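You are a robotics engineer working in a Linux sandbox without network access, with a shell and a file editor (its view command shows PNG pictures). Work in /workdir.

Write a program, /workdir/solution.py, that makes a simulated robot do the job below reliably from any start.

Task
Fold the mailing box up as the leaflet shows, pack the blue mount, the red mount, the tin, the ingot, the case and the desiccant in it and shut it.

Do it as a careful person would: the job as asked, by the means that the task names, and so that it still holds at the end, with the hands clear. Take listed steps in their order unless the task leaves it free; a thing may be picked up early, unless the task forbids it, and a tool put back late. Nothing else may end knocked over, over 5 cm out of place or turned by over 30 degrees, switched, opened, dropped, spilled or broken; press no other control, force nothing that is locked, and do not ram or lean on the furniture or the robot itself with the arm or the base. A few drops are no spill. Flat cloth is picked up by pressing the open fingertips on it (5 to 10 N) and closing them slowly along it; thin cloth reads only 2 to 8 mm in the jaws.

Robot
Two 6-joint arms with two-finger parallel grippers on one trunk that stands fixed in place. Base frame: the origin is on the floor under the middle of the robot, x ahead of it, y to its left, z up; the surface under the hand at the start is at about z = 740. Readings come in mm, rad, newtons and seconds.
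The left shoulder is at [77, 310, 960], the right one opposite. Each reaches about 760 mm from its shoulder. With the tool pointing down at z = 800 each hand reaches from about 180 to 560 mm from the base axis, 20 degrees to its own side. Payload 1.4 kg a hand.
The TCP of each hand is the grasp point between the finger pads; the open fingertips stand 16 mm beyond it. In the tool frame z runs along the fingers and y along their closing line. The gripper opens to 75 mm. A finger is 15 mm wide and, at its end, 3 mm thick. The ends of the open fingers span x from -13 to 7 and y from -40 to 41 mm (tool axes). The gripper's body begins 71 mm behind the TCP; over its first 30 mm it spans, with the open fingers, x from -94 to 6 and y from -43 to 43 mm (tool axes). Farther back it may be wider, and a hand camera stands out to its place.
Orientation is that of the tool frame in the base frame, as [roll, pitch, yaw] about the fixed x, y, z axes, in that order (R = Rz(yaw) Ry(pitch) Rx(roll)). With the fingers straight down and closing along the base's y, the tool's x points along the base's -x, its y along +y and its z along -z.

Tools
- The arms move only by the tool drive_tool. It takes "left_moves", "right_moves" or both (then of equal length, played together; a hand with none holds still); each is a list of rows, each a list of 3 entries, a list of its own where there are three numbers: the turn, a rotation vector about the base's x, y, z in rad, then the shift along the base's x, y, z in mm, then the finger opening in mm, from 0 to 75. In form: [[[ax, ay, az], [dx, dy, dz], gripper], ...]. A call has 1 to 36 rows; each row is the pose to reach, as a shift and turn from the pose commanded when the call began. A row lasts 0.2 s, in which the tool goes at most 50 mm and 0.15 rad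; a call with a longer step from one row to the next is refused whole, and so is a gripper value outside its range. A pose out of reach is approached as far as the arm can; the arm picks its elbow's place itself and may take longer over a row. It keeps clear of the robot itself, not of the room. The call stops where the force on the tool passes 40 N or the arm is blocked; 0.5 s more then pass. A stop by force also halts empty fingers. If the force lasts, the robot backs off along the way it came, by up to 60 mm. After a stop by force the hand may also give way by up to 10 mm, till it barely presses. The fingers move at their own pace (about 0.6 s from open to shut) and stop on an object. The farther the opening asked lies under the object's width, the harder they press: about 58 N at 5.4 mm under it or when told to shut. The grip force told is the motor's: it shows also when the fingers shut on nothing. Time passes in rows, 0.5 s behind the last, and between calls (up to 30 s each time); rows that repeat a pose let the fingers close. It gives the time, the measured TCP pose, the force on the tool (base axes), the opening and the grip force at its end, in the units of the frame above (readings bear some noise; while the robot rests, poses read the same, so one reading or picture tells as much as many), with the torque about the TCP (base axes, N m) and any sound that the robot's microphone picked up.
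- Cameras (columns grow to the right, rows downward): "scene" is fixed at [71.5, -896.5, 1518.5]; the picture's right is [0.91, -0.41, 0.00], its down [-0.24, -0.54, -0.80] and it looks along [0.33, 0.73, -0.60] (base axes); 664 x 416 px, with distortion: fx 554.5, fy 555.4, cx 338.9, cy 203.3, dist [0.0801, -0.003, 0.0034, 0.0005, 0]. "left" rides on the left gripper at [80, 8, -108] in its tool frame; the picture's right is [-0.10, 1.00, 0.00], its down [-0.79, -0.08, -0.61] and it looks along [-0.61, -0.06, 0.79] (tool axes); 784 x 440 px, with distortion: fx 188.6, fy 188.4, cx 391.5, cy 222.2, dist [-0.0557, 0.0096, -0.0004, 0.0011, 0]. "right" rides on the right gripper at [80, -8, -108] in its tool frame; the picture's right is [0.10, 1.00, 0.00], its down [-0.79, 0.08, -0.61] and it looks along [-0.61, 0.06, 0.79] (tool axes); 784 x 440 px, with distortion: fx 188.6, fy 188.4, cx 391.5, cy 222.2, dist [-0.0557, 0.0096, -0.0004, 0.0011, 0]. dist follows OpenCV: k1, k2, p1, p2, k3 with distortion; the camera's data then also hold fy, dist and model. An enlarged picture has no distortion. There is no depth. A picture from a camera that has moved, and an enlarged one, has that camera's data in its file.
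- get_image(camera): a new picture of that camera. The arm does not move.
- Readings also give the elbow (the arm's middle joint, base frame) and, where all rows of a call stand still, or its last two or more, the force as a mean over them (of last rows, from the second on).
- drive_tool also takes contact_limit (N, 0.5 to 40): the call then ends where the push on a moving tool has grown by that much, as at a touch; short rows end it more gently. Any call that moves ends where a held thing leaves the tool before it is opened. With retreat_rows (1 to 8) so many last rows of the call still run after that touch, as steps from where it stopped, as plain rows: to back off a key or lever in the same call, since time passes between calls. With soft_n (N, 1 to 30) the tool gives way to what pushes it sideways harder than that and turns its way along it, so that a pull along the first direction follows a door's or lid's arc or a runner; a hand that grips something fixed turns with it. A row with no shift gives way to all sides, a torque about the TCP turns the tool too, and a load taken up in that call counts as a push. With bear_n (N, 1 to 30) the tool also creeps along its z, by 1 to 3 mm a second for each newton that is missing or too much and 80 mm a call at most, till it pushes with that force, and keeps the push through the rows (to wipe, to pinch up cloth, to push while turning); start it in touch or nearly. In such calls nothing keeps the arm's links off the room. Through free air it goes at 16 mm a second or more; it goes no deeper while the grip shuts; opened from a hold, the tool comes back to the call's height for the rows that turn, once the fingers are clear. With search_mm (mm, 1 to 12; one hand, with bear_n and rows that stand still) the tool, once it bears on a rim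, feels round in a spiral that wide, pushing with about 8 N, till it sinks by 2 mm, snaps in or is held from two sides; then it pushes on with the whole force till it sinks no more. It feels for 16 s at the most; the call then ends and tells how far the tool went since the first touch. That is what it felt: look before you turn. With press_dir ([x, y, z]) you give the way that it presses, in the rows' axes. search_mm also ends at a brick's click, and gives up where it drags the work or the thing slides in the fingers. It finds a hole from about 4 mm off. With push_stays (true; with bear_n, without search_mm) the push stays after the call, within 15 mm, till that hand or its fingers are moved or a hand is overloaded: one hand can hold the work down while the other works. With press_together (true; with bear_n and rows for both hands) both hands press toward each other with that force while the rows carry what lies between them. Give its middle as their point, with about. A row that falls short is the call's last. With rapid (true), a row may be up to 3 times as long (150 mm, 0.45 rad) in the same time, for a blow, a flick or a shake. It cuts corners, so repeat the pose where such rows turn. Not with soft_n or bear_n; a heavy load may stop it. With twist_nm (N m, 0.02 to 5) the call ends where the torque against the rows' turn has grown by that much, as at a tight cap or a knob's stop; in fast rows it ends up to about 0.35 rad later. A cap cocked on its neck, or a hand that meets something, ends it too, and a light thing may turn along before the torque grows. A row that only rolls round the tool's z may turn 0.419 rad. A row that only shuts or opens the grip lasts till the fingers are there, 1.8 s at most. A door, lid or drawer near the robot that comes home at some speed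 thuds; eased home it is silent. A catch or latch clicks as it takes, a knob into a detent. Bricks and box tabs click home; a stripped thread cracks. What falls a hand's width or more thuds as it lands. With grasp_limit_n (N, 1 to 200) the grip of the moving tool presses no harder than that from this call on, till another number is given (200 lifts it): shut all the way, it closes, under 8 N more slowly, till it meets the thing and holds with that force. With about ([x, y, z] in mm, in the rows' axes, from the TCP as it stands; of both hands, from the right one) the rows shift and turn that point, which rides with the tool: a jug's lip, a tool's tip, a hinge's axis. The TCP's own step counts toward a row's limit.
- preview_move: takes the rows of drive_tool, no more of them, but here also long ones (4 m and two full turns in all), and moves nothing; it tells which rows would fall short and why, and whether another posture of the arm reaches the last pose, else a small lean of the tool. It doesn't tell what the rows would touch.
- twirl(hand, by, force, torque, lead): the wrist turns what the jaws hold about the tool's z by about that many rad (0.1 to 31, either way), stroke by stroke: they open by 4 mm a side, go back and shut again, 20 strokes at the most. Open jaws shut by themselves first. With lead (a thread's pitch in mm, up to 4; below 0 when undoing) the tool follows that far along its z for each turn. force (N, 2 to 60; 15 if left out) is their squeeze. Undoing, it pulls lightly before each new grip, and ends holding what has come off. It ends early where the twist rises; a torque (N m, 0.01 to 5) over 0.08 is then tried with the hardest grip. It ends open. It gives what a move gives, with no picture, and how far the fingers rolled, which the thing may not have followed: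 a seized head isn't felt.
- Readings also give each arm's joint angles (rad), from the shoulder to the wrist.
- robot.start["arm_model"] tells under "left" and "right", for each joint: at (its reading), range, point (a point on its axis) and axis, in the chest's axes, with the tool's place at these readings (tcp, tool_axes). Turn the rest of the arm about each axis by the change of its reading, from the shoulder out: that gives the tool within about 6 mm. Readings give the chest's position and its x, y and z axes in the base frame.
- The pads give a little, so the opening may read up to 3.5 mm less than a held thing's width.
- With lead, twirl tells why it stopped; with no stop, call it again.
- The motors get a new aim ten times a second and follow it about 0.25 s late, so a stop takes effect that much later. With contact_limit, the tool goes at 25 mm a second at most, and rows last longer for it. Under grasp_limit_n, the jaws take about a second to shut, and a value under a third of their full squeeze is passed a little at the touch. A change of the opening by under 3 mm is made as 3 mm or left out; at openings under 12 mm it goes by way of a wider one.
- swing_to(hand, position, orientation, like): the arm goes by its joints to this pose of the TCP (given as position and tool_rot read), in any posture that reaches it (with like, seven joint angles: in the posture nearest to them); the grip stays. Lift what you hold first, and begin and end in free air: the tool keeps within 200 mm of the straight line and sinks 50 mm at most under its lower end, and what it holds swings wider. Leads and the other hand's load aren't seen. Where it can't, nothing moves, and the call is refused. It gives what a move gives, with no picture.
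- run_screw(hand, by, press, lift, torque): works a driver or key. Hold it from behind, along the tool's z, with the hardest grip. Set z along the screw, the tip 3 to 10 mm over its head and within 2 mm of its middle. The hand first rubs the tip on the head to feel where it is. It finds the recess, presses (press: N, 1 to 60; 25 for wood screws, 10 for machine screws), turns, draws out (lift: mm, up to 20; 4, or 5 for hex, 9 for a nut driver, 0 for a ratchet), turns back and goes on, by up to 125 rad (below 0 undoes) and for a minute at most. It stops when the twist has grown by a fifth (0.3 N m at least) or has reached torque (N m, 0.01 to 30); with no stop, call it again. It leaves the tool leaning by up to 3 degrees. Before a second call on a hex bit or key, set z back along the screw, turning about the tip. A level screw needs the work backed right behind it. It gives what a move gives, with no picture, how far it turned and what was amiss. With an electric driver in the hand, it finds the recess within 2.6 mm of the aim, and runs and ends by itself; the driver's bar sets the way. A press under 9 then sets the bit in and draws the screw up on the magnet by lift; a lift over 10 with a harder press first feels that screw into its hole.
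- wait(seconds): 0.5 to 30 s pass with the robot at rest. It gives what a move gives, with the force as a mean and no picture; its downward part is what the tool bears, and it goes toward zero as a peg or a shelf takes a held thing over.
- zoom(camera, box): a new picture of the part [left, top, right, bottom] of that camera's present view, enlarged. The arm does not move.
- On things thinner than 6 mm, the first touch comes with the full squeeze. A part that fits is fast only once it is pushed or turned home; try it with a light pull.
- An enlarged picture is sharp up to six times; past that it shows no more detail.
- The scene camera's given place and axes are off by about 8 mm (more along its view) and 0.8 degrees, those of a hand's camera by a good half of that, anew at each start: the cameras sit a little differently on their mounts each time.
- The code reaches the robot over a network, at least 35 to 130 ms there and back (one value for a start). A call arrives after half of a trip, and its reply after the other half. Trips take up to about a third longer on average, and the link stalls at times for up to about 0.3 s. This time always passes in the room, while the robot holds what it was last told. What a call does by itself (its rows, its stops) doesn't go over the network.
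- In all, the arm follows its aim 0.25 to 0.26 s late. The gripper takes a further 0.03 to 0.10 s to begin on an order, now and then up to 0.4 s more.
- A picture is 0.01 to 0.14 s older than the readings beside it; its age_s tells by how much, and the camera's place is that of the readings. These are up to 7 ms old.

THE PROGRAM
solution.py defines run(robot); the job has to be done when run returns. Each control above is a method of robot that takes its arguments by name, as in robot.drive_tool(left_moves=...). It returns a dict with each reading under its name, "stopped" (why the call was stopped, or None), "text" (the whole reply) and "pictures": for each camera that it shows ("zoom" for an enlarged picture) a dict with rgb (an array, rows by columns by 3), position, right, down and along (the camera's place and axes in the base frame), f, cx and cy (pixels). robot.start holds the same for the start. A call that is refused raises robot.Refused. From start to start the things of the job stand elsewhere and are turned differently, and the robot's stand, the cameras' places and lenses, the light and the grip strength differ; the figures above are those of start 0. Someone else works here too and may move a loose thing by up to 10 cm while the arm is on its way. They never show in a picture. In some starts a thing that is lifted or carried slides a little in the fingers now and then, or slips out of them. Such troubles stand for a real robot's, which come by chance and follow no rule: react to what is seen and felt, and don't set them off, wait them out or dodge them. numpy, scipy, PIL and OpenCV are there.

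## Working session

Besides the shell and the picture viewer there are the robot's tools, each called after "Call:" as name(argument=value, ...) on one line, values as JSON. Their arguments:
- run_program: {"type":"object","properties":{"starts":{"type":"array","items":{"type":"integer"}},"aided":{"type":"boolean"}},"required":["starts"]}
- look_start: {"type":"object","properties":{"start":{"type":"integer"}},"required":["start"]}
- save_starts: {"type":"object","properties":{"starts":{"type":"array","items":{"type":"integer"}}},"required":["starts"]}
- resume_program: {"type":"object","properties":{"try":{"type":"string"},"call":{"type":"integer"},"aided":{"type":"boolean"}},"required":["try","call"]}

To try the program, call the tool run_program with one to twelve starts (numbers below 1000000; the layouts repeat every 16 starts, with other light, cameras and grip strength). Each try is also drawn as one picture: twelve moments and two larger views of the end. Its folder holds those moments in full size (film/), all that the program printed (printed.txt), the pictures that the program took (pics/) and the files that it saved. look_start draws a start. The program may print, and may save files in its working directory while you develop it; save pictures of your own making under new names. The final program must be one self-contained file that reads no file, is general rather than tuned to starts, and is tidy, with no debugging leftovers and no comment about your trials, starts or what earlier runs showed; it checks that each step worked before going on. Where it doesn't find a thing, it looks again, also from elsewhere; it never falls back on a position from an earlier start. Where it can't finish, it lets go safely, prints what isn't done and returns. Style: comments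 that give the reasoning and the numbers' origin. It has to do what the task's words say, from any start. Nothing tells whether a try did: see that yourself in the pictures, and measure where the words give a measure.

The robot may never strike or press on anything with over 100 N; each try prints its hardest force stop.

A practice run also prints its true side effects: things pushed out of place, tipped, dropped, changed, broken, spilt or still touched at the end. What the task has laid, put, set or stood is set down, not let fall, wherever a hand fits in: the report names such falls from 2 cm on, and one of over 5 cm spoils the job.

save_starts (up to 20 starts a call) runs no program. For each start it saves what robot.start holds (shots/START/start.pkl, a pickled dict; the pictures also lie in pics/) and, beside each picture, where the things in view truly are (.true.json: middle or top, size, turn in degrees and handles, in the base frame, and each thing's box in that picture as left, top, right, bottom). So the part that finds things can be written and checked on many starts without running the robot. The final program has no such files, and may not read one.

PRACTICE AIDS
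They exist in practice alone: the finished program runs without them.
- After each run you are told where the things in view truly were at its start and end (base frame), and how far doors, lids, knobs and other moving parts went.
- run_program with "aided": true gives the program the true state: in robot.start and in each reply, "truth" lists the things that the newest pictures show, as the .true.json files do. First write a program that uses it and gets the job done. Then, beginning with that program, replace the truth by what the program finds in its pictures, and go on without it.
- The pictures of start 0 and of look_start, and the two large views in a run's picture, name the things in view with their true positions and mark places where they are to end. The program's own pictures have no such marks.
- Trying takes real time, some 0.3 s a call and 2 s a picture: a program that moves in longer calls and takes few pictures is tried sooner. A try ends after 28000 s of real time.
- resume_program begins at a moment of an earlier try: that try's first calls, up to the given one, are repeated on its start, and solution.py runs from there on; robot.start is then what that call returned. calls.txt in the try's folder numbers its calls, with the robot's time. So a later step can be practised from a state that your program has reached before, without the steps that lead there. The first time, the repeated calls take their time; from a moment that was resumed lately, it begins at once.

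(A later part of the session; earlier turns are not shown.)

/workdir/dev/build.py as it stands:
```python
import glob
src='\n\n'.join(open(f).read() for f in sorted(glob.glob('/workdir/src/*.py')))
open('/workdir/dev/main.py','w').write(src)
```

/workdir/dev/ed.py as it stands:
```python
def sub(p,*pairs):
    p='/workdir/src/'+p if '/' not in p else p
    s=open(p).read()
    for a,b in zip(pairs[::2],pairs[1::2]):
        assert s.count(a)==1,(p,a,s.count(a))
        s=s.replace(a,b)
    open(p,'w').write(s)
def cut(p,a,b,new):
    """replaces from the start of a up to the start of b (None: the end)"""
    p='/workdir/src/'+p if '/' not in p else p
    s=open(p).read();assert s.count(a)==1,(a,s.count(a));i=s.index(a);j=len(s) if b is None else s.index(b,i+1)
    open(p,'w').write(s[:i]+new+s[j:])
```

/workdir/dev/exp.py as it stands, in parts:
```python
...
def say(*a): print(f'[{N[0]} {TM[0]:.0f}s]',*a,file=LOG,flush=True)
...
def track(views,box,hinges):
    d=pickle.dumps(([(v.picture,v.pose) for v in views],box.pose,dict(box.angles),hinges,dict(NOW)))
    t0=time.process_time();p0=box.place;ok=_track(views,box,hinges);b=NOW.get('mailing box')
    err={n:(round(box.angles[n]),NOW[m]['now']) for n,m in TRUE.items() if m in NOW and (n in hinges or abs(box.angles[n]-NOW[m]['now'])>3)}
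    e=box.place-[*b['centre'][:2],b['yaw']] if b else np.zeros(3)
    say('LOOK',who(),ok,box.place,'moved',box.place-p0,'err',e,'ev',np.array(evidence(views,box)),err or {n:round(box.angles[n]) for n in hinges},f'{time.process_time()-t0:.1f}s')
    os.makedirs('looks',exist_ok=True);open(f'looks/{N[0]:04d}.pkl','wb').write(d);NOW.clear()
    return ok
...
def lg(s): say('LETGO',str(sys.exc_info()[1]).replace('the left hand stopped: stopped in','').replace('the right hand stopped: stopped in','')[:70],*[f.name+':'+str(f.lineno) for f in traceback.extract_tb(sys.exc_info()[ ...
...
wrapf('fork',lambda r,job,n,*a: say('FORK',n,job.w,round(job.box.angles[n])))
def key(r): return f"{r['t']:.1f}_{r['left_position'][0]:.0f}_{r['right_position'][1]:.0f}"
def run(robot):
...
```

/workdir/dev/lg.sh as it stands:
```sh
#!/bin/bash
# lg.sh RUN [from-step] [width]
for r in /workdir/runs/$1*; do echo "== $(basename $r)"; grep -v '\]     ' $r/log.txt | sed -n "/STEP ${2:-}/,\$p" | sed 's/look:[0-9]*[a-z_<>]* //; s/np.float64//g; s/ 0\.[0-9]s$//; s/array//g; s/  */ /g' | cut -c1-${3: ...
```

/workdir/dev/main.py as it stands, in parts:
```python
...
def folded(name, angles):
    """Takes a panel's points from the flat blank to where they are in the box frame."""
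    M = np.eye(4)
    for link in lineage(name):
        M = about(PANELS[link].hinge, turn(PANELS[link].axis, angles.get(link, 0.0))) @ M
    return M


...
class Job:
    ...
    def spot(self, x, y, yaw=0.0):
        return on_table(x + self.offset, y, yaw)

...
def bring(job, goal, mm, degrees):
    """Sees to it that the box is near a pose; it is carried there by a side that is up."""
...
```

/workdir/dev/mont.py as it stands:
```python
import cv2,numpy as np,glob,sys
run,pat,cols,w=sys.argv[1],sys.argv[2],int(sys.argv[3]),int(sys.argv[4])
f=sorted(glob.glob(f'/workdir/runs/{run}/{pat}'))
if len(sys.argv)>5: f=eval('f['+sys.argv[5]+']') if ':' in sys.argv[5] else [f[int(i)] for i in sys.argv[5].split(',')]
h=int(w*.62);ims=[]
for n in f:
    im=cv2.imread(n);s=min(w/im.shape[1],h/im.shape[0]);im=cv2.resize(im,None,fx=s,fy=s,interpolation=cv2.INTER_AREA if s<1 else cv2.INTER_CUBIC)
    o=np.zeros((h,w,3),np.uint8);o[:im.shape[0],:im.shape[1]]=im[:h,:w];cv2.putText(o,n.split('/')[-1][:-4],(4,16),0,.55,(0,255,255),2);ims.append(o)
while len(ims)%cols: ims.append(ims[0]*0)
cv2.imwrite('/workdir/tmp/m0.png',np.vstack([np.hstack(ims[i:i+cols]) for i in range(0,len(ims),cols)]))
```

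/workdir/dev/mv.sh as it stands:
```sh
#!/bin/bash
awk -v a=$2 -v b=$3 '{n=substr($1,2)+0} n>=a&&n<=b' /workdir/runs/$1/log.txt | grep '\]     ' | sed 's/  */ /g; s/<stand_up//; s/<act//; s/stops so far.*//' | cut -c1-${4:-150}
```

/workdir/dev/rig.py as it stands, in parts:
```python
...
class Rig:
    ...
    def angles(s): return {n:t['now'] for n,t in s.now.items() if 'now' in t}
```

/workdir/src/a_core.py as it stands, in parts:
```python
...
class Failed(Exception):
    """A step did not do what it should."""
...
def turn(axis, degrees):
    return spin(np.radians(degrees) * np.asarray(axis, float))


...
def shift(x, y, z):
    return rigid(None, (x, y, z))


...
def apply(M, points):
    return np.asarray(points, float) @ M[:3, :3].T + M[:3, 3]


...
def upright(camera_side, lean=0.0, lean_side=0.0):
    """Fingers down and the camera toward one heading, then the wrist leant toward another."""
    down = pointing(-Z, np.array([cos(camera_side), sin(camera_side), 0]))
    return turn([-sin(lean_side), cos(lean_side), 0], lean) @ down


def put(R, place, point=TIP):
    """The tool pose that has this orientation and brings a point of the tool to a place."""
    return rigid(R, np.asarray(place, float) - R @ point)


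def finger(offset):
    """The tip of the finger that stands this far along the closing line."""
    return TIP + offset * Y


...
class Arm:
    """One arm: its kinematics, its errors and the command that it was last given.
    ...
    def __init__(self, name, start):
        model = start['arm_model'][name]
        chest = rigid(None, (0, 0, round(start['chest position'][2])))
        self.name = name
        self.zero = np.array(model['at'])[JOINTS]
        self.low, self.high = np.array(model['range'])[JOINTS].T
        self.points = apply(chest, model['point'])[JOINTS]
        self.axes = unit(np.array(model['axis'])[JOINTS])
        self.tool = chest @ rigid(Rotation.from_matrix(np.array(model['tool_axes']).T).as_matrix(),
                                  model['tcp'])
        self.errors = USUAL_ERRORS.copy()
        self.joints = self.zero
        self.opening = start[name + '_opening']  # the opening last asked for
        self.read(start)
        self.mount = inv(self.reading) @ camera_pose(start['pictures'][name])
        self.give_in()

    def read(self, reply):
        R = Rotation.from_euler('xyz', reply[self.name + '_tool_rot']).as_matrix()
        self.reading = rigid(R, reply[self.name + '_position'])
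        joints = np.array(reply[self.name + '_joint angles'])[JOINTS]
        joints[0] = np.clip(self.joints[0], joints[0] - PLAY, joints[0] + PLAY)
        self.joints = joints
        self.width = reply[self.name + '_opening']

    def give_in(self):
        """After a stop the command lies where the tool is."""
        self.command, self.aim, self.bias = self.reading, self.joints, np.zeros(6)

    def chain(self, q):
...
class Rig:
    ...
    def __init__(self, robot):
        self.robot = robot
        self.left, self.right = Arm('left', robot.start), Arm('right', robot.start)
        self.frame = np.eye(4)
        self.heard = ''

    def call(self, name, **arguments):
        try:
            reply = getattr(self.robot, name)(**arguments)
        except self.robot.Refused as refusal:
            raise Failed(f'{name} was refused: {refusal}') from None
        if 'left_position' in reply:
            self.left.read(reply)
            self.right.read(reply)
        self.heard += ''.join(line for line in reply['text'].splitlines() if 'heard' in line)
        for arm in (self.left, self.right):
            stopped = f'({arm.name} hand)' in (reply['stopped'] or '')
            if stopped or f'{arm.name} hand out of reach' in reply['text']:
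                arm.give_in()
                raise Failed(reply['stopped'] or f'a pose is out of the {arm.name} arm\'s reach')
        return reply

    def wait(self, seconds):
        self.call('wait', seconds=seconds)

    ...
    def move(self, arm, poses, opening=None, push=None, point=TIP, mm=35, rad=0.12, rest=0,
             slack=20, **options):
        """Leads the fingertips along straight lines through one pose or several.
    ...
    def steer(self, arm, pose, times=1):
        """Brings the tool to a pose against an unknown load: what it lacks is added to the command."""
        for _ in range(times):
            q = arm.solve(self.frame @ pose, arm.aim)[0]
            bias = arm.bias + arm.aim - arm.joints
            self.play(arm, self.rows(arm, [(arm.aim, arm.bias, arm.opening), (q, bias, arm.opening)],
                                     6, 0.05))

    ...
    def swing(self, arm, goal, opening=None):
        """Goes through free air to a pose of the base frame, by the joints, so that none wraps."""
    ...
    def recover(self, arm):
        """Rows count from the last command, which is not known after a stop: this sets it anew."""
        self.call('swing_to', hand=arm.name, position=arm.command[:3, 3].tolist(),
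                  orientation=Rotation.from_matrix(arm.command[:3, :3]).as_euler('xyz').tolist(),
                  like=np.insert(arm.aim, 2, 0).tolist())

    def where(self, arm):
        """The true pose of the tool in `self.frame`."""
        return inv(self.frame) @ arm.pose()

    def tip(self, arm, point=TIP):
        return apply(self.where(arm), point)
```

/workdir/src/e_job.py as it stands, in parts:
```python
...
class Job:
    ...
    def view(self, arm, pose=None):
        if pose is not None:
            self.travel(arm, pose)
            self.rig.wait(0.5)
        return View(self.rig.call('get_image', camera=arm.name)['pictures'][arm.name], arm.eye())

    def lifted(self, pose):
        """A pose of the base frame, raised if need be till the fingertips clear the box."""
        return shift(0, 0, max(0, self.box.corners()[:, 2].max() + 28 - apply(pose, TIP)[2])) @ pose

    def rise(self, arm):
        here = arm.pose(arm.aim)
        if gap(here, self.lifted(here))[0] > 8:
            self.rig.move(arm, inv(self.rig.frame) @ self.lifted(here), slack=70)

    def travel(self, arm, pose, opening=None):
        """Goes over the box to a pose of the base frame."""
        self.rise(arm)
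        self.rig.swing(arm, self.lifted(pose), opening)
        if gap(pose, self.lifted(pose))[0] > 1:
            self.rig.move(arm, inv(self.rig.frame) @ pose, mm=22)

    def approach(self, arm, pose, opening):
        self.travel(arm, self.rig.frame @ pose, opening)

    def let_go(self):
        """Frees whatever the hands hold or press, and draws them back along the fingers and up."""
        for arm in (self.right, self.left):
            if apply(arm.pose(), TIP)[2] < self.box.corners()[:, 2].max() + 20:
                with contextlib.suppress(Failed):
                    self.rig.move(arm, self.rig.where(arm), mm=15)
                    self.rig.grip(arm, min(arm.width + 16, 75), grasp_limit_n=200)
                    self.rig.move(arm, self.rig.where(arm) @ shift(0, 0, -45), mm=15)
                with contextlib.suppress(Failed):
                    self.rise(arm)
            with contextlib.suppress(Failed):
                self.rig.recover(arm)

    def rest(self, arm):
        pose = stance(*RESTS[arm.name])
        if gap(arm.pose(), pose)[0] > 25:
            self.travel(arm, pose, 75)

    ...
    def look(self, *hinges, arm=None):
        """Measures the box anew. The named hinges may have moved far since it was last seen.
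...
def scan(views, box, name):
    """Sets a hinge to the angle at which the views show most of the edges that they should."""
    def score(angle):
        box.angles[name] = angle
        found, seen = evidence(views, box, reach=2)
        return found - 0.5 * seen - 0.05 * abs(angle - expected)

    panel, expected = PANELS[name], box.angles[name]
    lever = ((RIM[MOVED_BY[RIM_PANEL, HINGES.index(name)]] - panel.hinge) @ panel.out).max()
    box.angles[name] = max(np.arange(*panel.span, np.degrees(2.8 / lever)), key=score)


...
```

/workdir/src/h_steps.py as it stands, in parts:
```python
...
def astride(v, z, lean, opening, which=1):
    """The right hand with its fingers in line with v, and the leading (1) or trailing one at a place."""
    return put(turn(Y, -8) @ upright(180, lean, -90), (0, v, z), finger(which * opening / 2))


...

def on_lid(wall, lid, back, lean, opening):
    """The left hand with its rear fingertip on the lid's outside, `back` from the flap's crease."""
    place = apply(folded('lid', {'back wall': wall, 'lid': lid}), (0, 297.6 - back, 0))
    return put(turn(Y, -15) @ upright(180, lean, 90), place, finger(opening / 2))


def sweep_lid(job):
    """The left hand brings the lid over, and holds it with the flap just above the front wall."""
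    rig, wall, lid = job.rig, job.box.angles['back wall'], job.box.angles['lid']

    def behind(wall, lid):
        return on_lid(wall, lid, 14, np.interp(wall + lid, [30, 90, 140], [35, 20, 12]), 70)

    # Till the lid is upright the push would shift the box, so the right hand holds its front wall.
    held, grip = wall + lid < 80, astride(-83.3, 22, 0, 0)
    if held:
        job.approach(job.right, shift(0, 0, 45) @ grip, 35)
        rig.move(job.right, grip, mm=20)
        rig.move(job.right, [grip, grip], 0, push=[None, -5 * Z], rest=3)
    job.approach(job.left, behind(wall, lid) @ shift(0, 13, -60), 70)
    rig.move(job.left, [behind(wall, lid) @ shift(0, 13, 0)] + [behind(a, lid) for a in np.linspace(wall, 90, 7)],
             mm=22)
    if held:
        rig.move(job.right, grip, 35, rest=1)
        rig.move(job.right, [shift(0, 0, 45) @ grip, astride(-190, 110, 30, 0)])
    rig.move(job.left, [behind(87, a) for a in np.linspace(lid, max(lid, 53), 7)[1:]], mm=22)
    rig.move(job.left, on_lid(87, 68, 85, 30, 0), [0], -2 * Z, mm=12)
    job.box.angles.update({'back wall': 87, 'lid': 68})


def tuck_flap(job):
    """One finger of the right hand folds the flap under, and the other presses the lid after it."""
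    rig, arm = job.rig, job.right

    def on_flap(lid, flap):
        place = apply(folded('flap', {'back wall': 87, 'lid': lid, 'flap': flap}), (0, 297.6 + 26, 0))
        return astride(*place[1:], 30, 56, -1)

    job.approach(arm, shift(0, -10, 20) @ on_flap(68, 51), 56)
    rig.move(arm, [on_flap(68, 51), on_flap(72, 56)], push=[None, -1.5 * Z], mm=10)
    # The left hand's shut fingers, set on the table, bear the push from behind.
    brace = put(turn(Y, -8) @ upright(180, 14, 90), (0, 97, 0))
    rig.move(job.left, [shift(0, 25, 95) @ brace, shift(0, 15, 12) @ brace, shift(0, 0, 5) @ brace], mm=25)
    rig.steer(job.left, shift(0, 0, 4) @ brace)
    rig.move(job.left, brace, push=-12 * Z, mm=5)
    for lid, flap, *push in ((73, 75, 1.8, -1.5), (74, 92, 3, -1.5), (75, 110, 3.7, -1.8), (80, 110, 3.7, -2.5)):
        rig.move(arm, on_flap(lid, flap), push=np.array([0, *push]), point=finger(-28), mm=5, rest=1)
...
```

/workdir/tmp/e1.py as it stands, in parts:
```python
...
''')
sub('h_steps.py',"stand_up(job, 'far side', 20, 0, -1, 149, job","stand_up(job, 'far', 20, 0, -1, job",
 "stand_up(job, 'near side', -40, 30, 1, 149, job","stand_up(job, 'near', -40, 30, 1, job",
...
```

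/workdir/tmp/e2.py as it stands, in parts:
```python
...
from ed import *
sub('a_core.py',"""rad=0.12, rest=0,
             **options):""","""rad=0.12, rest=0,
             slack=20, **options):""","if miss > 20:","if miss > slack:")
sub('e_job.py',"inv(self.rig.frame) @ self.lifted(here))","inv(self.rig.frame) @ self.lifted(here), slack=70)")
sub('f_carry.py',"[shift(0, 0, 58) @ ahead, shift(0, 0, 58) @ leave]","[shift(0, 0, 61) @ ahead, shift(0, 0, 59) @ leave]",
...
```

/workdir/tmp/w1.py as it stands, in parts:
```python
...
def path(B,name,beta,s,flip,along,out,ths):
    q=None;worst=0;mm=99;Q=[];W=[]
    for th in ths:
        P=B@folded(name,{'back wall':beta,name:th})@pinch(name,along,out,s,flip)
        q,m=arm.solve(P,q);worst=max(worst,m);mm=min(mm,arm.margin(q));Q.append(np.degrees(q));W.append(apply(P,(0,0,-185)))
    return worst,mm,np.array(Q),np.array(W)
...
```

```bash
cd /workdir && bash dev/lg.sh 076 '' 130 | grep -v "LOOK True"; n=$(grep 'STEP shut' runs/076_start14/log.txt | sed 's/\[//; s/ .*//'); bash dev/mv.sh 076_start14 $((n+14)) 2000 200 | sed "s/'fw': [0-9.]*, //; s/'wt': [0-9.]*, //; s/'iw': [0-9.]*, //; s/'[nf]s': [0-9.]*, //g; s/'[nf]fe': [0-9.]*, //g; s/'//g" | head -64;  python3 dev/mont.py 076_start14 'pics/*zoom.png' 6 260 2>&1 | tail -1
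```

```text
== 076_start14
[639 1152s] STEP pack cpu 0
[665 1192s] SPY True [('blue', ([2., 4.]))]
[676 1207s] TRANSFER blue mount True [457.7 90.7 743. ]
[683 1215s] PLACED blue mount [51.5 43.4 3. ] 0.8857055240207248 14.733749948732886
[688 1225s] SPY True [('red ', ([5., 5.]))]
[699 1242s] TRANSFER red mount True [405.2 90.2 743. ]
[706 1251s] PLACED red mount [-7.1 39.3 3. ] 0.9308866394890679 16.40553357036093
[711 1261s] SPY True [('tin', ([2., 5.]))]
[722 1276s] TRANSFER tin True [353.2 86.9 743. ]
[729 1286s] PLACED tin [-50.3 41.4 3. ] 0.6450233621112371 13.996720590723655
[734 1295s] SPY True [('ingo', ([3., 4.]), -2)]
[745 1311s] TRANSFER ingot True [459. 20.8 743. ]
[752 1319s] PLACED ingot [ 48. -32.4 3. ] 0.8495306173960367 9.578797164306238
[757 1331s] SPY True [('case', ([3., 7.]), 1)]
[759 1333s] TRANSFER case False [ 621. -100. 740.]
[778 1357s] SURVEY ('blue', ([0.7, 4.7])) ('red ', ([1.2, 4.2])) ('tin', ([3.2, 2.9])) ('ingo', ([1. , 3.8]), -1) ('case', ([1., 3
[783 1372s] SPY True [('case', ([2., 4.]), 1)]
[793 1386s] TRANSFER case True [ 475. -156. 740.]
[799 1395s] SPY True [('case', ([2., 3.]), 0)]
[805 1403s] TRANSFER case False [ 476. -157. 740.]
[824 1429s] SURVEY ('blue', ([0.7, 4.7])) ('red ', ([1.2, 4.2])) ('tin', ([3.2, 2.9])) ('ingo', ([1. , 3.8]), -1) ('case', ([3., 3
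[829 1436s] SPY True [('case', ([3., 4.]), 0)]
[840 1450s] TRANSFER case True [409.8 22.2 743. ]
[847 1460s] PLACED case [ 3.7 -23.4 3. ] 0.894659678141276 13.032092993379424
[852 1467s] SPY True [('desi', ([3., 3.]))]
[863 1481s] TRANSFER desiccant True [356.3 16.4 743. ]
[870 1490s] PLACED desiccant [-49.8 -27.7 3. ] 0.9649560186598036 16.835948047561537
[870 1490s] STEP shut cpu 32
[931 1558s] LETGO stopped in row 5 (right hand): the held thing left the tool; the comma act:1780 tuck_flap:1769 move:319 play:281
[955 1592s] LOOK False [404.6 42.4 1.4] moved [0. 0. 0.] err [ 0.6 10.4 -8.6] ev [129.3 581. ] {'back wall': (87, 51.1), 'lid': (6
[967 1616s] LOOK False [404.6 42.4 1.4] moved [0. 0. 0.] err [-13.4 109.4 -23.6] ev [ 155.7 1196. ] {'back wall': (87, 51.1), 'lid
[979 1645s] LOOK False [404.6 42.4 1.4] moved [0. 0. 0.] err [-13.4 109.4 -23.6] ev [ 185.1 1820. ] {'back wall': (87, 50.9), 'lid
[979 1645s] FAILED Failed('the box is not to be made out') run:81 shut:1783 repeat:1287 look:910
[884 1516s] sweep_lid:1735 r tip [ -2.5 -86.2 166.4] lag [-2.5 -2.9 1.3] o 34.6 F [-9.8, -7.4, -3.4] m 17 
[885 1516s] film {l: -1.1, f: 53.5, ffe: 89.6} [404.0, 42.0, 741.0] 1.0
[886 1517s] sweep_lid:1735 r tip [ 1.4 -84.2 69.4] lag [ 1.4 -0.9 2.4] o 34.6 F [-1.6, -2.0, 2.0] m 36 
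[887 1517s] film {f: 53.5, ffe: 89.6} [404.0, 42.0, 741.0] 1.0
[888 1519s] sweep_lid:1736 r tip [ 1.8 -82.5 25.1] lag [1.8 0.8 3.1] o 34.6 F [-0.3, -1.4, 3.7] m 44 
[889 1519s] film {f: 53.5, ffe: 89.6} [404.0, 42.0, 741.0] 1.0
[890 1520s] sweep_lid:1737 r tip [ 1.8 -82.6 23.9] lag [1.8 0.7 1.9] o 8.6 F [2.3, 1.6, 6.2] m 44 
[891 1520s] film {f: 53.4, ffe: 89.6} [404.0, 40.0, 741.0] 1.0
[892 1526s] sweep_lid:1738 l tip [-16.1 277.2 164. ] lag [-0.2 -1.5 -1.1] o 70.0 F [3.1, 1.4, -0.2] m 29 
[893 1526s] film {l: -1.2, f: 53.4, ffe: 89.6} [404.0, 40.0, 741.0] 1.0
[894 1526s] sweep_lid:1738 l tip [-15.8 277.5 152.8] lag [ 0.1 -1.2 2.7] o 70.0 F [-3.8, -0.9, 1.9] m 32 
[895 1526s] film {l: -1.2, f: 53.4, ffe: 89.6} [404.0, 40.0, 741.0] 1.0
[896 1530s] sweep_lid:1739 l tip [ -2.6 48.5 208.2] lag [ 0.4 3.6 -1.2] o 70.0 F [-3.1, 3.4, -1.8] m 37 
[897 1530s] film {l: 7.2, f: 53.3, nw: 89.7, fs: 88.8} [404.0, 40.0, 741.0] 1.0
[898 1531s] sweep_lid:1742 r tip [ 1.9 -82. 24.8] lag [1.9 1.3 2.8] o 34.6 F [-5.5, -4.6, 1.7] m 44 
[899 1531s] film {l: 7.2, f: 53.3, nw: 89.7, fs: 88.8} [404.0, 40.0, 741.0] 1.0
[900 1533s] sweep_lid:1743 r tip [ 1.4 -190. 107.7] lag [ 1.3 0. -2.3] o 34.6 F [-1.3, 0.4, 0.6] m 49 
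[901 1533s] film {bw: 86.9, l: 7.2, f: 53.3, nw: 89.7} [404.0, 40.0, 741.0] 1.0
[902 1536s] sweep_lid:1744 l tip [ -0.2 -54.2 157.4] lag [1.7 4.3 4.1] o 70.0 F [-7.7, 8.8, -2.7] m 38 
[903 1536s] film {l: 47.8, f: 53.3, nw: 89.7} [404.0, 40.0, 741.0] 1.0
[904 1539s] sweep_lid:1745 l tip [-0.8 16.4 84.4] lag [-0.8 -2.4 0.9] o 0.0 F [6.5, -4.3, -0.4] m 63 
[905 1539s] film {bw: 90.4, l: 70.6, f: 53.1, nw: 89.5, fw: 88.7} [405.0, 57.0, 741.0] 0.0
[906 1540s] tuck_flap:1757 r tip [ -1. -190.1 142.4] lag [-1.1 -0.1 -3.8] o 34.6 F [-1.9, 0.4, -2.4] m 42 
[907 1540s] film {bw: 90.4, l: 70.6, f: 53.1, nw: 89.5, fw: 88.7} [405.0, 57.0, 741.0] 0.0
[908 1541s] tuck_flap:1757 r tip [ -3.5 -70.3 146.6] lag [-1.6 -1.7 0.5] o 55.8 F [-3.0, -2.1, 2.1] m 48 
[909 1541s] film {bw: 90.4, l: 70.6, f: 53.1, nw: 89.5, fw: 88.7} [405.0, 57.0, 741.0] 0.0
[910 1542s] tuck_flap:1757 r tip [ -1.3 -68.9 144.7] lag [ 0.6 -0.2 2.7] o 55.8 F [0.4, -0.4, 1.5] m 49 
[911 1542s] film {bw: 90.4, l: 70.6, f: 53.1, nw: 89.5, fw: 88.7} [405.0, 57.0, 741.0] 0.0
[912 1544s] tuck_flap:1758 r tip [ -4.2 -65.4 106. ] lag [-2.3 -4.1 -1.9] o 55.8 F [4.1, 1.2, 1.2] m 55 
[913 1544s] film {bw: 90.4, l: 70.6, f: 53.1, nw: 89.5} [405.0, 57.0, 741.0] 0.0
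[914 1546s] tuck_flap:1761 l tip [ 1.8 108.5 10.7] lag [ 1.8 11.5 5.7] o 0.0 F [-3.9, 5.5, 3.8] m 65 
[915 1546s] film {bw: 88.0, l: 67.5, f: 53.0, nbe: 89.5, fbe: 89.4} [405.0, 58.0, 741.0] 0.0
[916 1548s] tuck_flap:1762 l tip [ 0.9 107.6 5.3] lag [ 0.9 10.6 1.3] o 0.0 F [-2.5, 7.6, 7.9] m 65 
[917 1548s] film {bw: 90.5, l: 65.1, f: 53.0, nbe: 90.0, fbe: 90.0} [405.0, 57.0, 741.0] 0.0
[918 1550s] tuck_flap:1763 l tip [ 0.2 110.7 -0.2] lag [ 0.2 13.7 -0.2] o 0.0 F [-1.9, 4.1, 13.0] m 65 
[919 1550s] film {bw: 90.5, l: 65.1, f: 53.0, nbe: 90.0, fbe: 90.0} [405.0, 57.0, 741.0] 0.0
[920 1551s] tuck_flap:1765 r tip [ -5.8 -56.6 99.9] lag [-3.8 -0.3 1.5] o 55.8 F [-5.9, -2.5, 1.7] m 57 
[921 1551s] film {bw: 90.5, l: 65.4, f: 52.9, nbe: 90.0, fbe: 90.0} [405.0, 57.0, 741.0] 0.0
[922 1553s] tuck_flap:1765 r tip [ -3.1 -43.7 97.5] lag [-1.1 6.4 5.8] o 55.8 F [-5.7, -3.4, 1.2] m 60 
[923 1553s] film {bw: 90.5, l: 64.1, f: 53.5, nbe: 90.0, fbe: 90.0} [405.0, 57.0, 741.0] 0.0
[924 1554s] tuck_flap:1765 r tip [ -3.1 -40.9 96.6] lag [-1.1 1.6 9.2] o 56.4 F [-2.4, -5.4, 4.0] m 60 
[925 1554s] film {bw: 90.5, l: 64.0, f: 56.0, nbe: 89.9, fbe: 90.0} [405.0, 57.0, 741.0] 0.0
[926 1555s] tuck_flap:1767 r tip [ -3.2 -43.5 91.3] lag [-1.2 -1. 3.9] o 57.1 F [-0.7, -7.0, 6.9] m 59 
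[927 1555s] film {bw: 90.4, l: 65.8, f: 53.2, nbe: 89.9, fbe: 89.9} [405.0, 57.0, 741.0] 0.0
[928 1557s] tuck_flap:1765 r tip [ -4.4 -44.4 84.6] lag [-2.5 -0.3 10.9] o 57.8 F [-0.5, -6.9, 6.9] m 61 
[929 1557s] film {bw: 90.4, l: 68.8, f: 50.7, nbe: 89.9, fbe: 89.9} [405.0, 57.0, 741.0] 0.0
[930 1558s] tuck_flap:1767 r tip [ -4.2 -49.1 75.4] lag [-2.2 -5. 1.7] o 59.1 F [3.9, -8.3, 7.4] m 61 
[931 1558s] film {bw: 90.4, l: 73.0, f: 42.6, nbe: 89.9, fbe: 89.9} [405.0, 57.0, 741.0] 0.0
[932 1558s] film {bw: 90.4, l: 84.6, f: 5.1, nbe: 89.8, fbe: 89.8} [405.0, 57.0, 741.0] 0.0
[933 1560s] let_go:866<repeat r tip [ -2.5 -67.1 59.1] lag [0.2 0.5 0.1] o 55.1 F [1.1, 0.4, 0.5] m 49 
[934 1562s] let_go:867<repeat r tip [ -2.5 -66.4 59.4] lag [0.2 1.3 0.5] o 71.0 F [-1.5, -1.3, 0.2] m 49 
[935 1563s] let_go:868<repeat r tip [ -7.6 -68.4 99.9] lag [ 0.7 8. -3. ] o 71.3 F [3.3, 2.8, -0.9] m 44 
[936 1564s] let_go:870<repeat r tip [ -8.4 -70.1 141.9] lag [-0.1 6.3 -4.3] o 71.3 F [-7.5, -2.5, -3.0] m 35 
[938 1566s] let_go:866<repeat l tip [ 15.2 107. 22.5] lag [14.4 -2.5 20.3] o 0.0 F [-2.5, 0.9, -1.4] m 63 
[939 1568s] let_go:867<repeat l tip [ 17.1 107.7 23.8] lag [16.4 -1.8 21.6] o 15.8 F [1.4, -0.1, -0.7] m 64 
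[940 1569s] let_go:868<repeat l tip [ 32.5 110.1 89.7] lag [23.1 -7.3 22.7] o 15.8 F [3.2, -0.7, -1.3] m 56 
[941 1570s] let_go:870<repeat l tip [ 31. 110.4 168.5] lag [21.6 -7. 22.3] o 15.8 F [1.8, -0.9, -3.7] m 39 
[943 1574s] rest:877<look r tip [ -79. -338.2 209.3] lag [ 3.6 2.3 -0.7] o 74.9 F [4.8, 0.7, 1.4] m 14 
[944 1579s] look:903<repeat l tip [-66.9 26. 149.9] lag [3.1 6. 3.7] o 16.2 F [-4.0, 4.3, 0.4] m 22 
[947 1582s] look:903<repeat l tip [ 98.3 27.5 150.7] lag [-2.6 7. 4.6] o 15.8 F [-11.2, 8.0, -1.9] m 22 
[950 1586s] look:903<repeat l tip [-40.2 170.9 145.6] lag [-0.1 0.9 -0.5] o 15.8 F [4.7, -2.0, 0.8] m 26 
[953 1591s] look:903<repeat l tip [105.6 249.6 147.4] lag [-0.7 -0.9 1.2] o 15.8 F [-8.8, 1.0, -0.4] m 36 
[956 1602s] look:903<repeat l tip [-65.7 -31.2 151.3] lag [4.3 8.8 5.2] o 15.8 F [-7.5, 11.6, -0.5] m 14 
[959 1605s] look:903<repeat l tip [ 82.8 -26.1 149.8] lag [-4.7 4.2 3.6] o 15.8 F [8.9, -6.4, 3.2] m 10 
```

View /workdir/tmp/m0.png

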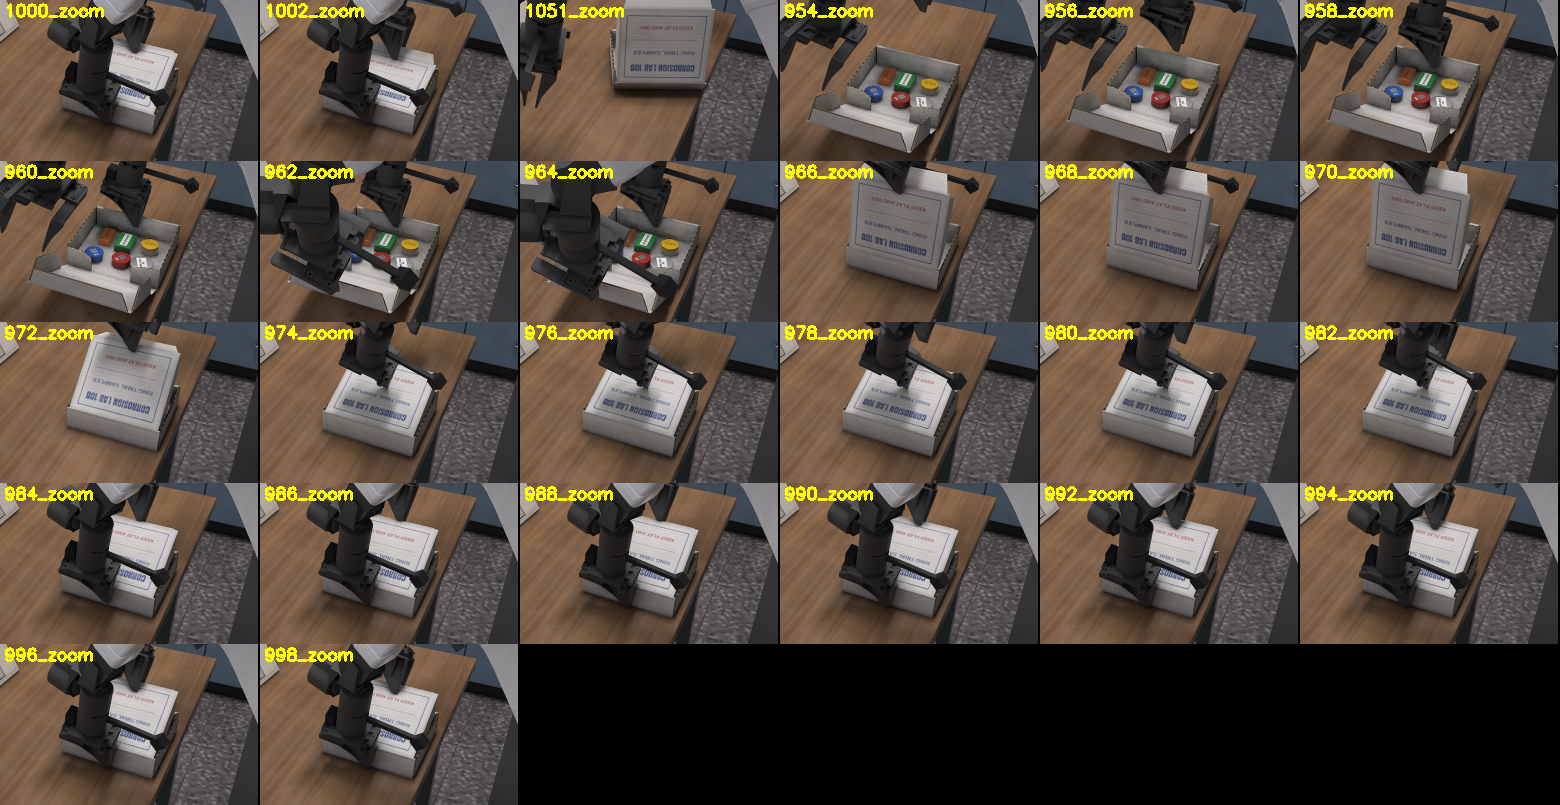

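```bash
cd /workdir && bash dev/mv.sh 076_start14 753 760 200;  bash dev/mv.sh 076_start14 793 806 200; grep -n "left the tool" runs/076_start14/calls.txt runs/076_start14/printed.txt runs/076_start14/full.txt | cut -c1-400; sed -n '802,806p;931,944p' runs/076_start14/calls.txt | cut -c1-200; grep -A8 "^937 \|^942 " runs/076_start14/full.txt | cut -c1-220 | grep -v "torque\|opening\|grip_f"
```

```text
[753 1327s] transfer:1175<pack_item r tip [ 49.2 -9.8 164.8] lag [-0.9 0.7 -2. ] o 74.9 F [-2.0, -1.6, -1.7] m 7 
[754 1329s] spy:1154<transfer r tip [ 204.5 -151.8 167.5] lag [-2.6 -1.1 0.8] o 74.9 F [-13.2, -3.8, -3.1] m 26 
[755 1330s] spy:1154<transfer r tip [ 222.8 -146.6 94.4] lag [-0.2 -0.4 1.9] o 74.9 F [-8.4, -1.9, 0.0] m 19 
[758 1333s] transfer:1204<pack_item r tip [632.6 -95.3 835.6] lag [ 0.1 -0.3 3. ] o 74.9 F [1.7, 0.4, 1.4] m 19 
[759 1333s] transfer:1205<pack_item r tip [633.3 -95.6 836. ] lag [ 0.7 -0.3 0.5] o 74.9 F [6.1, 1.9, -1.5] m 23 
[760 1335s] survey:1089<pack_item r tip [ 209.1 -150. 157.6] lag [ 0.1 0.6 -4.2] o 74.9 F [-7.2, -1.9, -0.8] m 18 
[793 1386s] transfer:1205<pack_item r tip [ 475.6 -155.6 820.4] lag [-0.8 0.3 -4.6] o 63.4 F [4.9, 1.8, -1.5] m 65 
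[794 1388s] transfer:1175<pack_item r tip [ 64.8 -203.5 80.3] lag [-0.7 -0. -4.6] o 74.6 F [1.7, -0.6, -0.1] m 65 
[795 1389s] spy:1154<transfer r tip [ 65.2 -203.8 163.8] lag [-0.3 -0.3 -3.3] o 74.6 F [-0.2, 0.9, -5.1] m 55 
[796 1392s] spy:1154<transfer r tip [ 86.7 -199.8 166.3] lag [ 1.9 -2.8 0.7] o 74.6 F [13.0, 4.7, 2.6] m 1 
[797 1394s] spy:1154<transfer r tip [ 87.8 -198.7 80.4] lag [ 0.9 -2.4 1.4] o 74.6 F [-16.7, -4.6, -1.2] m 11 
[800 1396s] transfer:1182<pack_item r tip [ 476. -156.5 775.3] lag [ 0.9 0.9 -3.7] o 74.6 F [9.7, 3.9, 0.2] m 26 
[801 1397s] transfer:1183<pack_item r tip [ 475.7 -157.4 746.5] lag [ 0.7 -0.1 2.5] o 74.6 F [4.3, 1.5, 1.6] m 32 
[802 1399s] transfer:1184<pack_item r tip [ 475. -157.1 743.6] lag [-0.1 0.2 -0.4] o 55.8 F [-0.7, 0.4, 0.8] m 32 
[803 1401s] transfer:1190<pack_item r tip [ 472.8 -157.6 771. ] lag [-2.3 -0.3 -7. ] o 50.5 F [0.5, 0.3, -3.3] m 27 
[804 1402s] transfer:1204<pack_item r tip [ 476.1 -156.9 772.9] lag [1.3 0.6 1.3] o 74.9 F [3.1, 0.2, 0.3] m 28 
[805 1403s] transfer:1205<pack_item r tip [ 475.6 -156.6 822.1] lag [-0.5 0.3 -2.9] o 74.9 F [-2.6, -1.3, -2.0] m 18 
[806 1405s] survey:1089<pack_item r tip [ 66.2 -204.8 164.9] lag [ 1.4 -0.2 -1.9] o 74.9 F [16.6, 5.9, 3.1] m 1 
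802 1399.4 s drive_tool
803 1400.6 s drive_tool
804 1401.3 s drive_tool
805 1402.2 s drive_tool
806 1403.4 s drive_tool
931 1557.8 s drive_tool
932 1557.8 s zoom
933 1559.7 s drive_tool
934 1559.7 s zoom
935 1560.5 s drive_tool
936 1561.9 s drive_tool
937 1563.2 s drive_tool
938 1564.2 s drive_tool
939 1565.0 s swing_to
940 1566.2 s drive_tool
941 1567.5 s drive_tool
942 1569.1 s drive_tool
943 1570.3 s drive_tool
944 1571.1 s swing_to
937 swing_to [375.4 157.3 730.1] [394.  -44.8 902.3] [ 18.   40.9 111.6  21.1  81.8  19.8] t: 1565.0
left_position: [398.9, 151.6, 757.9]
left_tool_rot: [-2.927, 0.12, -3.1]
left_contact_force: [0.3, 1.2, 0.7]
left_joint angles: [0.3, 0.654, 0.0, 1.909, 0.393, 1.408, 0.344]
left_elbow: [232.9, 247.1, 1169.0]
--
942 swing_to [408.3 158.7 901.7] [394.  -44.8 902.3] [15.6 21.6 97.  48.3 80.1 18.4] t: 1571.1
left_position: [409.1, 158.8, 901.3]
left_tool_rot: [-2.899, 0.159, -3.091]
left_contact_force: [4.4, -0.5, 2.2]
left_joint angles: [0.269, 0.382, 0.0, 1.691, 0.843, 1.391, 0.321]
left_elbow: [174.1, 269.0, 1205.0]
```

```bash
cd /workdir && cat > tmp/e3.py <<'EOF'
import sys;sys.path.insert(0,'/workdir/dev')
from ed import *
cut('a_core.py',"        for arm in (self.left, self.right):\n            stopped","        return reply","""        if reply['stopped'] or 'hand out of reach' in reply['text']:
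            self.left.give_in()
            self.right.give_in()
            raise Failed(reply['stopped'] or 'a pose is out of reach')
""")
sub('a_core.py','''        """After a stop the command lies where the tool is."""
        self.command, self.aim, self.bias = self.reading, self.joints, np.zeros(6)
''','''        """After a stop the command lies about where the tool is."""
        self.command, self.aim, self.bias = self.reading, self.joints, np.zeros(6)
        self.unsure = True
''',"""                  like=np.insert(arm.aim, 2, 0).tolist())
""","""                  like=np.insert(arm.aim, 2, 0).tolist())
        arm.unsure = False
""","        self.give_in()\n\n    def read","        self.give_in()\n        self.unsure = False  # whether the command is known only roughly\n\n    def read")
sub('e_job.py',"""        self.rise(arm)
        self.rig.swing(arm, self.lifted(pose), opening)
""","""        self.rise(arm)
        if arm.unsure:
            with contextlib.suppress(Failed):
                self.rig.recover(arm)
        self.rig.swing(arm, self.lifted(pose), opening)
""","""            with contextlib.suppress(Failed):
                self.rig.recover(arm)

    def rest""","""
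    def rest""")
sub('e_job.py','''    box.angles[name] = max(np.arange(*panel.span, np.degrees(2.8 / lever)), key=score)
''','''    merit, box.angles[name] = max((score(angle), angle) for angle in np.arange(*panel.span, np.degrees(2.8 / lever)))
    return merit
''')
cut('h_steps.py',"def on_lid(",None,'''def sweep_lid(job):
    """The left hand brings the lid over, and holds it with the flap well above the front wall.

    Its fingertip keeps to one spot near the lid's end: sliding, it would drag the box along.
    """
    rig, wall, lid = job.rig, job.box.angles['back wall'], job.box.angles['lid']

    def behind(wall, lid, opening=75):
        lean = np.interp(wall + lid, [30, 90, 135, 155], [35, 20, 14, 35])
        place = apply(folded('lid', {'back wall': wall, 'lid': lid}), (0, 273, 0))
        return put(turn(Y, -15) @ upright(180, lean, 90), place, finger(opening / 2))

    # Till the lid is upright the push would shift the box, so the right hand holds its front wall.
    held, grip = wall + lid < 105, astride(-83.3, 22, 0, 0)
    if held:
        job.approach(job.right, shift(0, 0, 45) @ grip, 35)
        rig.move(job.right, grip, mm=20)
        rig.move(job.right, [grip, grip], 0, push=[None, -5 * Z], rest=3)
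    job.approach(job.left, behind(wall, lid) @ shift(0, 18, -65), 75)
    way = [behind(a, lid) for a in np.linspace(wall, 90, 7)]
    rig.move(job.left, [way[0] @ shift(0, 18, 0)] + way, mm=22)
    if held:
        rig.move(job.right, grip, 35, rest=1)
        rig.move(job.right, [shift(0, 0, 45) @ grip, astride(-190, 130, 40, 0)], [35, 0])
    rig.move(job.left, [behind(88, a) for a in np.linspace(lid, max(lid, 50), 7)[1:]], push=-Z, mm=22)
    rig.move(job.left, [behind(88, 60, 50), behind(88, 67, 0)], [50, 0], -Z, finger(0), mm=8)
    job.box.angles.update({'back wall': 88, 'lid': 67})


def tuck_flap(job):
    """One finger of the right hand folds the flap under, and the other presses the lid after it."""
    rig, arm = job.rig, job.right

    def on_flap(lid, flap, lean=30, opening=56):
        place = apply(folded('flap', {'back wall': 88, 'lid': lid, 'flap': flap}), (0, 297.6 + 24, 0))
        return astride(*place[1:], lean, opening, -1)

    job.approach(arm, shift(0, -10, 20) @ on_flap(67, 52, 42, 0), 0)
    rig.move(arm, [on_flap(67, 52, 42, 0), on_flap(71, 56, 42, 0)], push=[None, -1.5 * Z], mm=10)
    # The left hand's shut fingers, set on the table, bear the push from behind.
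    brace = put(turn(Y, -8) @ upright(180, 14, 90), (0, 97, 0))
    rig.move(job.left, [shift(0, 20, 20) @ rig.where(job.left), shift(0, 25, 95) @ brace, shift(0, 15, 12) @ brace,
                        shift(0, 0, 5) @ brace], mm=25)
    rig.steer(job.left, shift(0, 0, 4) @ brace)
    rig.move(job.left, brace, push=-12 * Z, mm=5)
    rig.move(arm, on_flap(71, 58), [56], -1.5 * Z, mm=4)
    for lid, flap, *push in ((72, 75, 1.8, -1.5), (73, 92, 3, -1.5), (74, 110, 3.7, -1.8), (80, 110, 3.7, -2.5)):
        rig.move(arm, on_flap(lid, flap), push=np.array([0, *push]), point=finger(-28), mm=5, rest=1)
        if flap > 100:
            rig.steer(arm, on_flap(lid, flap))
    v, z = rig.tip(arm, finger(-28))[1:]
    rig.move(arm, astride(v, 58, 12, 56, -1), push=np.array([0, 3, -2]), point=finger(-28), rad=0.06)
    rig.move(arm, astride(-20, 62, 0, 56), push=-2 * Z, point=finger(28), mm=5, rad=0.06)
    rig.move(arm, astride(-20, 49, -12, 56), push=-2 * Z, point=finger(28), mm=5, rad=0.06, rest=2)
    rig.move(arm, shift(0, 0, 30) @ rig.where(arm), mm=8)
    rig.move(job.left, [brace, shift(0, 20, 20) @ brace], mm=15)
    job.box.angles.update({'back wall': 87, 'lid': 92, 'flap': 84, 'near wing': 90, 'far wing': 90})


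def shut(job):
    job.look('back wall', 'lid')
    sweep_lid(job)
    tuck_flap(job)
    rig = job.rig
    rig.move(job.left, put(upright(180, 20, 90), (0, 260, 120)), 75)
    for u, v, z, side, lean in ((0, -190, 130, 270, 20), (-70, -150, 130, 240, 20), (80, -150, 130, 300, 20)):
        rig.move(job.right, put(upright(side, lean, -100), (u, v, z)), 75)
        rig.wait(2)
        views = [job.view(job.right)]
        track(views, job.box, ['lid'])
''')
EOF
python3 tmp/e3.py; python3 dev/build.py; python3 - <<'EOF'
import re
s=open('/workdir/dev/exp.py').read()
s=s.replace("def key(r):","""def fi(s,*a):
    Exception.__init__(s,*a);f=sys._getframe(1);o=[]
    while f and len(o)<5: o.append(f'{f.f_code.co_name}:{f.f_lineno}');f=f.f_back
    say('RAISE',str(a[0]).replace('stopped in ','')[:90],*o[1:])
Failed.__init__=fi
Arm.unsure=False
def key(r):""")
s=re.sub(r"def lg\(s\): say\('LETGO'.*?\);film","def lg(s): say('LETGO');film",s)
open('/workdir/dev/exp.py','w').write(s)
EOF
ls runs/076_start14/ck_*; grep -n "^8[67][0-9] " runs/076_start14/calls.txt | tail -12 | head -4; grep -h "stopped" runs/07[01]_*/full.txt | cut -c1-160 | sed 's/[0-9.]\+/N/g' | sort | uniq -c | sort -rn | head -5
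```

```text
runs/076_start14/ck_pack_639_1152.5.pkl
runs/076_start14/ck_shut_870_1490.0.pkl
868:868 1486.5 s get_image
869:869 1488.9 s drive_tool
870:870 1490.0 s wait
871:871 1490.0 s get_image
      2 stopped in row N (left hand): the force on the tool passed its limit at N N (the readings are from after the stop); the commanded pose is now the measured one
      1 stopped (left hand): the force on the tool passed its limit at N N (the readings are from after the stop); the commanded pose is now the measured one
```

Call:
resume_program(try="076_start14", call=870, aided=true)

```text
start 14: the program ran to its end; ended at 1533 s after 29 calls; force stops 0; side effects: rt box lid is still touched; rt box left side is still touched; blue mount was let fall 3 cm into its place; picture: runs/077_start14/film.png
truly, at the start (base frame, mm): mailing box middle [496.0, 235.0, 741.0], turned -31.0 degrees; blue mount middle [510.0, -25.0, 749.0], turned -134.0 degrees; mailing box inside top [496.0, 236.0, 743.0], turned -31.0 degrees; red mount middle [560.0, -333.0, 749.0], turned 117.0 degrees; tin middle [453.0, -270.0, 750.0], turned -53.0 degrees; ingot middle [656.0, -184.0, 748.0], turned 14.0 degrees; case middle [621.0, -110.0, 749.0], turned 127.0 degrees; desiccant middle [366.0, -188.0, 751.0], turned 14.0 degrees; mailing box left front ear middle [335.0, 199.0, 741.0], turned to -0.0 degrees (shut 90.0, open 0.0); mailing box inner wall middle [412.0, 93.0, 741.0], turned to 0.0 degrees (shut 90.0, open 0.0); mailing box wall top middle [425.0, 116.0, 741.0], turned to -0.0 degrees (shut 90.0, open 0.0); mailing box front wall middle [439.0, 139.0, 741.0], turned to -0.0 degrees (shut 90.0, open 0.0); mailing box left side middle [392.0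, 296.0, 741.0], turned to 0.0 degrees (shut 90.0, open 0.0); mailing box right front ear middle [542.0, 77.0, 741.0], turned to -0.0 degrees (shut 90.0, open 0.0); mailing box right side middle [600.0, 173.0, 741.0], turned to 0.0 degrees (shut 90.0, open 0.0); mailing box left back ear middle [448.0, 391.0, 741.0], turned to 0.0 degrees (shut 90.0, open 0.0)
truly, at the end (base frame, mm): mailing box middle [390.0, 77.0, 741.0], turned -15.0 degrees; blue mount middle [457.0, -101.0, 749.0], turned -149.0 degrees; mailing box inside top [391.0, 79.0, 743.0], turned -15.0 degrees; red mount middle [397.0, 118.0, 752.0], turned 133.0 degrees; tin middle [352.0, 132.0, 753.0], turned -83.0 degrees; ingot middle [430.0, 34.0, 751.0], turned 76.0 degrees; case middle [340.0, 83.0, 762.0], turned 71.0 degrees; desiccant middle [366.0, -188.0, 751.0], turned 14.0 degrees; mailing box lid flap middle [406.0, 134.0, 962.0], turned to 53.3 degrees (shut 90.0, open 0.0); mailing box left side middle [297.0, 103.0, 766.0], turned to 89.8 degrees (shut 90.0, open 0.0); mailing box lid middle [412.0, 156.0, 871.0], turned to 6.9 degrees (shut 90.0, open 0.0); mailing box left lid wing middle [318.0, 163.0, 873.0], turned to 89.6 degrees (shut 90.0, open 0.0); mailing box wall top middle [368.0, -4.0, 790.0], turned to 80.9 degrees (shut 90.0, open 0.0); mailing box inner wall middle [369.0, 0.0, 767.0], turned to 98.1 degrees (shut 90.0, open 0.0); mailing box front wall middle [367.0, -7.0, 766.0], turned to 89.5 degrees (shut 90.0, open 0.0); mailing box right lid wing middle [496.0, 114.0, 873.0], turned to 88.7 degrees (shut 90.0, open 0.0)
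truly, parts that move: mailing box left front ear turns from 90 (shut) to 0 (open) degrees: -0 at the start, -0 to -0 on the way, -0 at the end; mailing box inner wall turns from 90 (shut) to 0 (open) degrees: 0 at the start, 0 to 98.2 on the way, 98.1 at the end; mailing box wall top turns from 90 (shut) to 0 (open) degrees: -0 at the start, -0 to 80.9 on the way, 80.9 at the end; mailing box front wall turns from 90 (shut) to 0 (open) degrees: -0 at the start, -0 to 89.5 on the way, 89.5 at the end; mailing box left side turns from 90 (shut) to 0 (open) degrees: 0 at the start, 0 to 90 on the way, 89.8 at the end; mailing box right front ear turns from 90 (shut) to 0 (open) degrees: -0 at the start, -0 to 89.6 on the way, 89.6 at the end; mailing box right side turns from 90 (shut) to 0 (open) degrees: 0 at the start, 0 to 88.7 on the way, 88.7 at the end; mailing box left back ear turns from 90 (shut) to 0 (open) degrees: 0 at the start, 0 to 84.6 on the way, 84.4 at the end
```

```bash
cd /workdir && cat > dev/cfg.py <<'EOF'
FILM=['sweep_lid','tuck_flap']
TOL=8
NEXT='end'
def steps(m,S,first):
    def place(job): m.bring(job, job.spot(403, 45), 20, 7)
    return [place,m.shut]
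EOF
cat > dev/fl.sh <<'EOF'
#!/bin/bash
# fl.sh RUNDIR from to : moves with the film on the same line
bash /workdir/dev/mv.sh $1 $2 $3 260 | sed "s/'fw': 8[0-9.]*, 'wt/'wt/; s/'wt': [0-9.]*,* *//; s/'iw': [0-9.]*,* *//; s/'[nf]s': [0-9.]*,* *//g; s/'[nf][fb]e': [0-9.]*,* *//g; s/'//g; s/\.0,/,/g; s/, 741.0\]/]/; s/<[a-z_]* / /; s/ m [0-9]* *$//" | awk '/ film /{sub(/^[^ ]* [^ ]* film/,""); printf "%s",$0; next} {sub(/ [0-9]*s\]/,"]"); printf "\n%s",$0}'; echo
EOF
```

```text
(no output)
```

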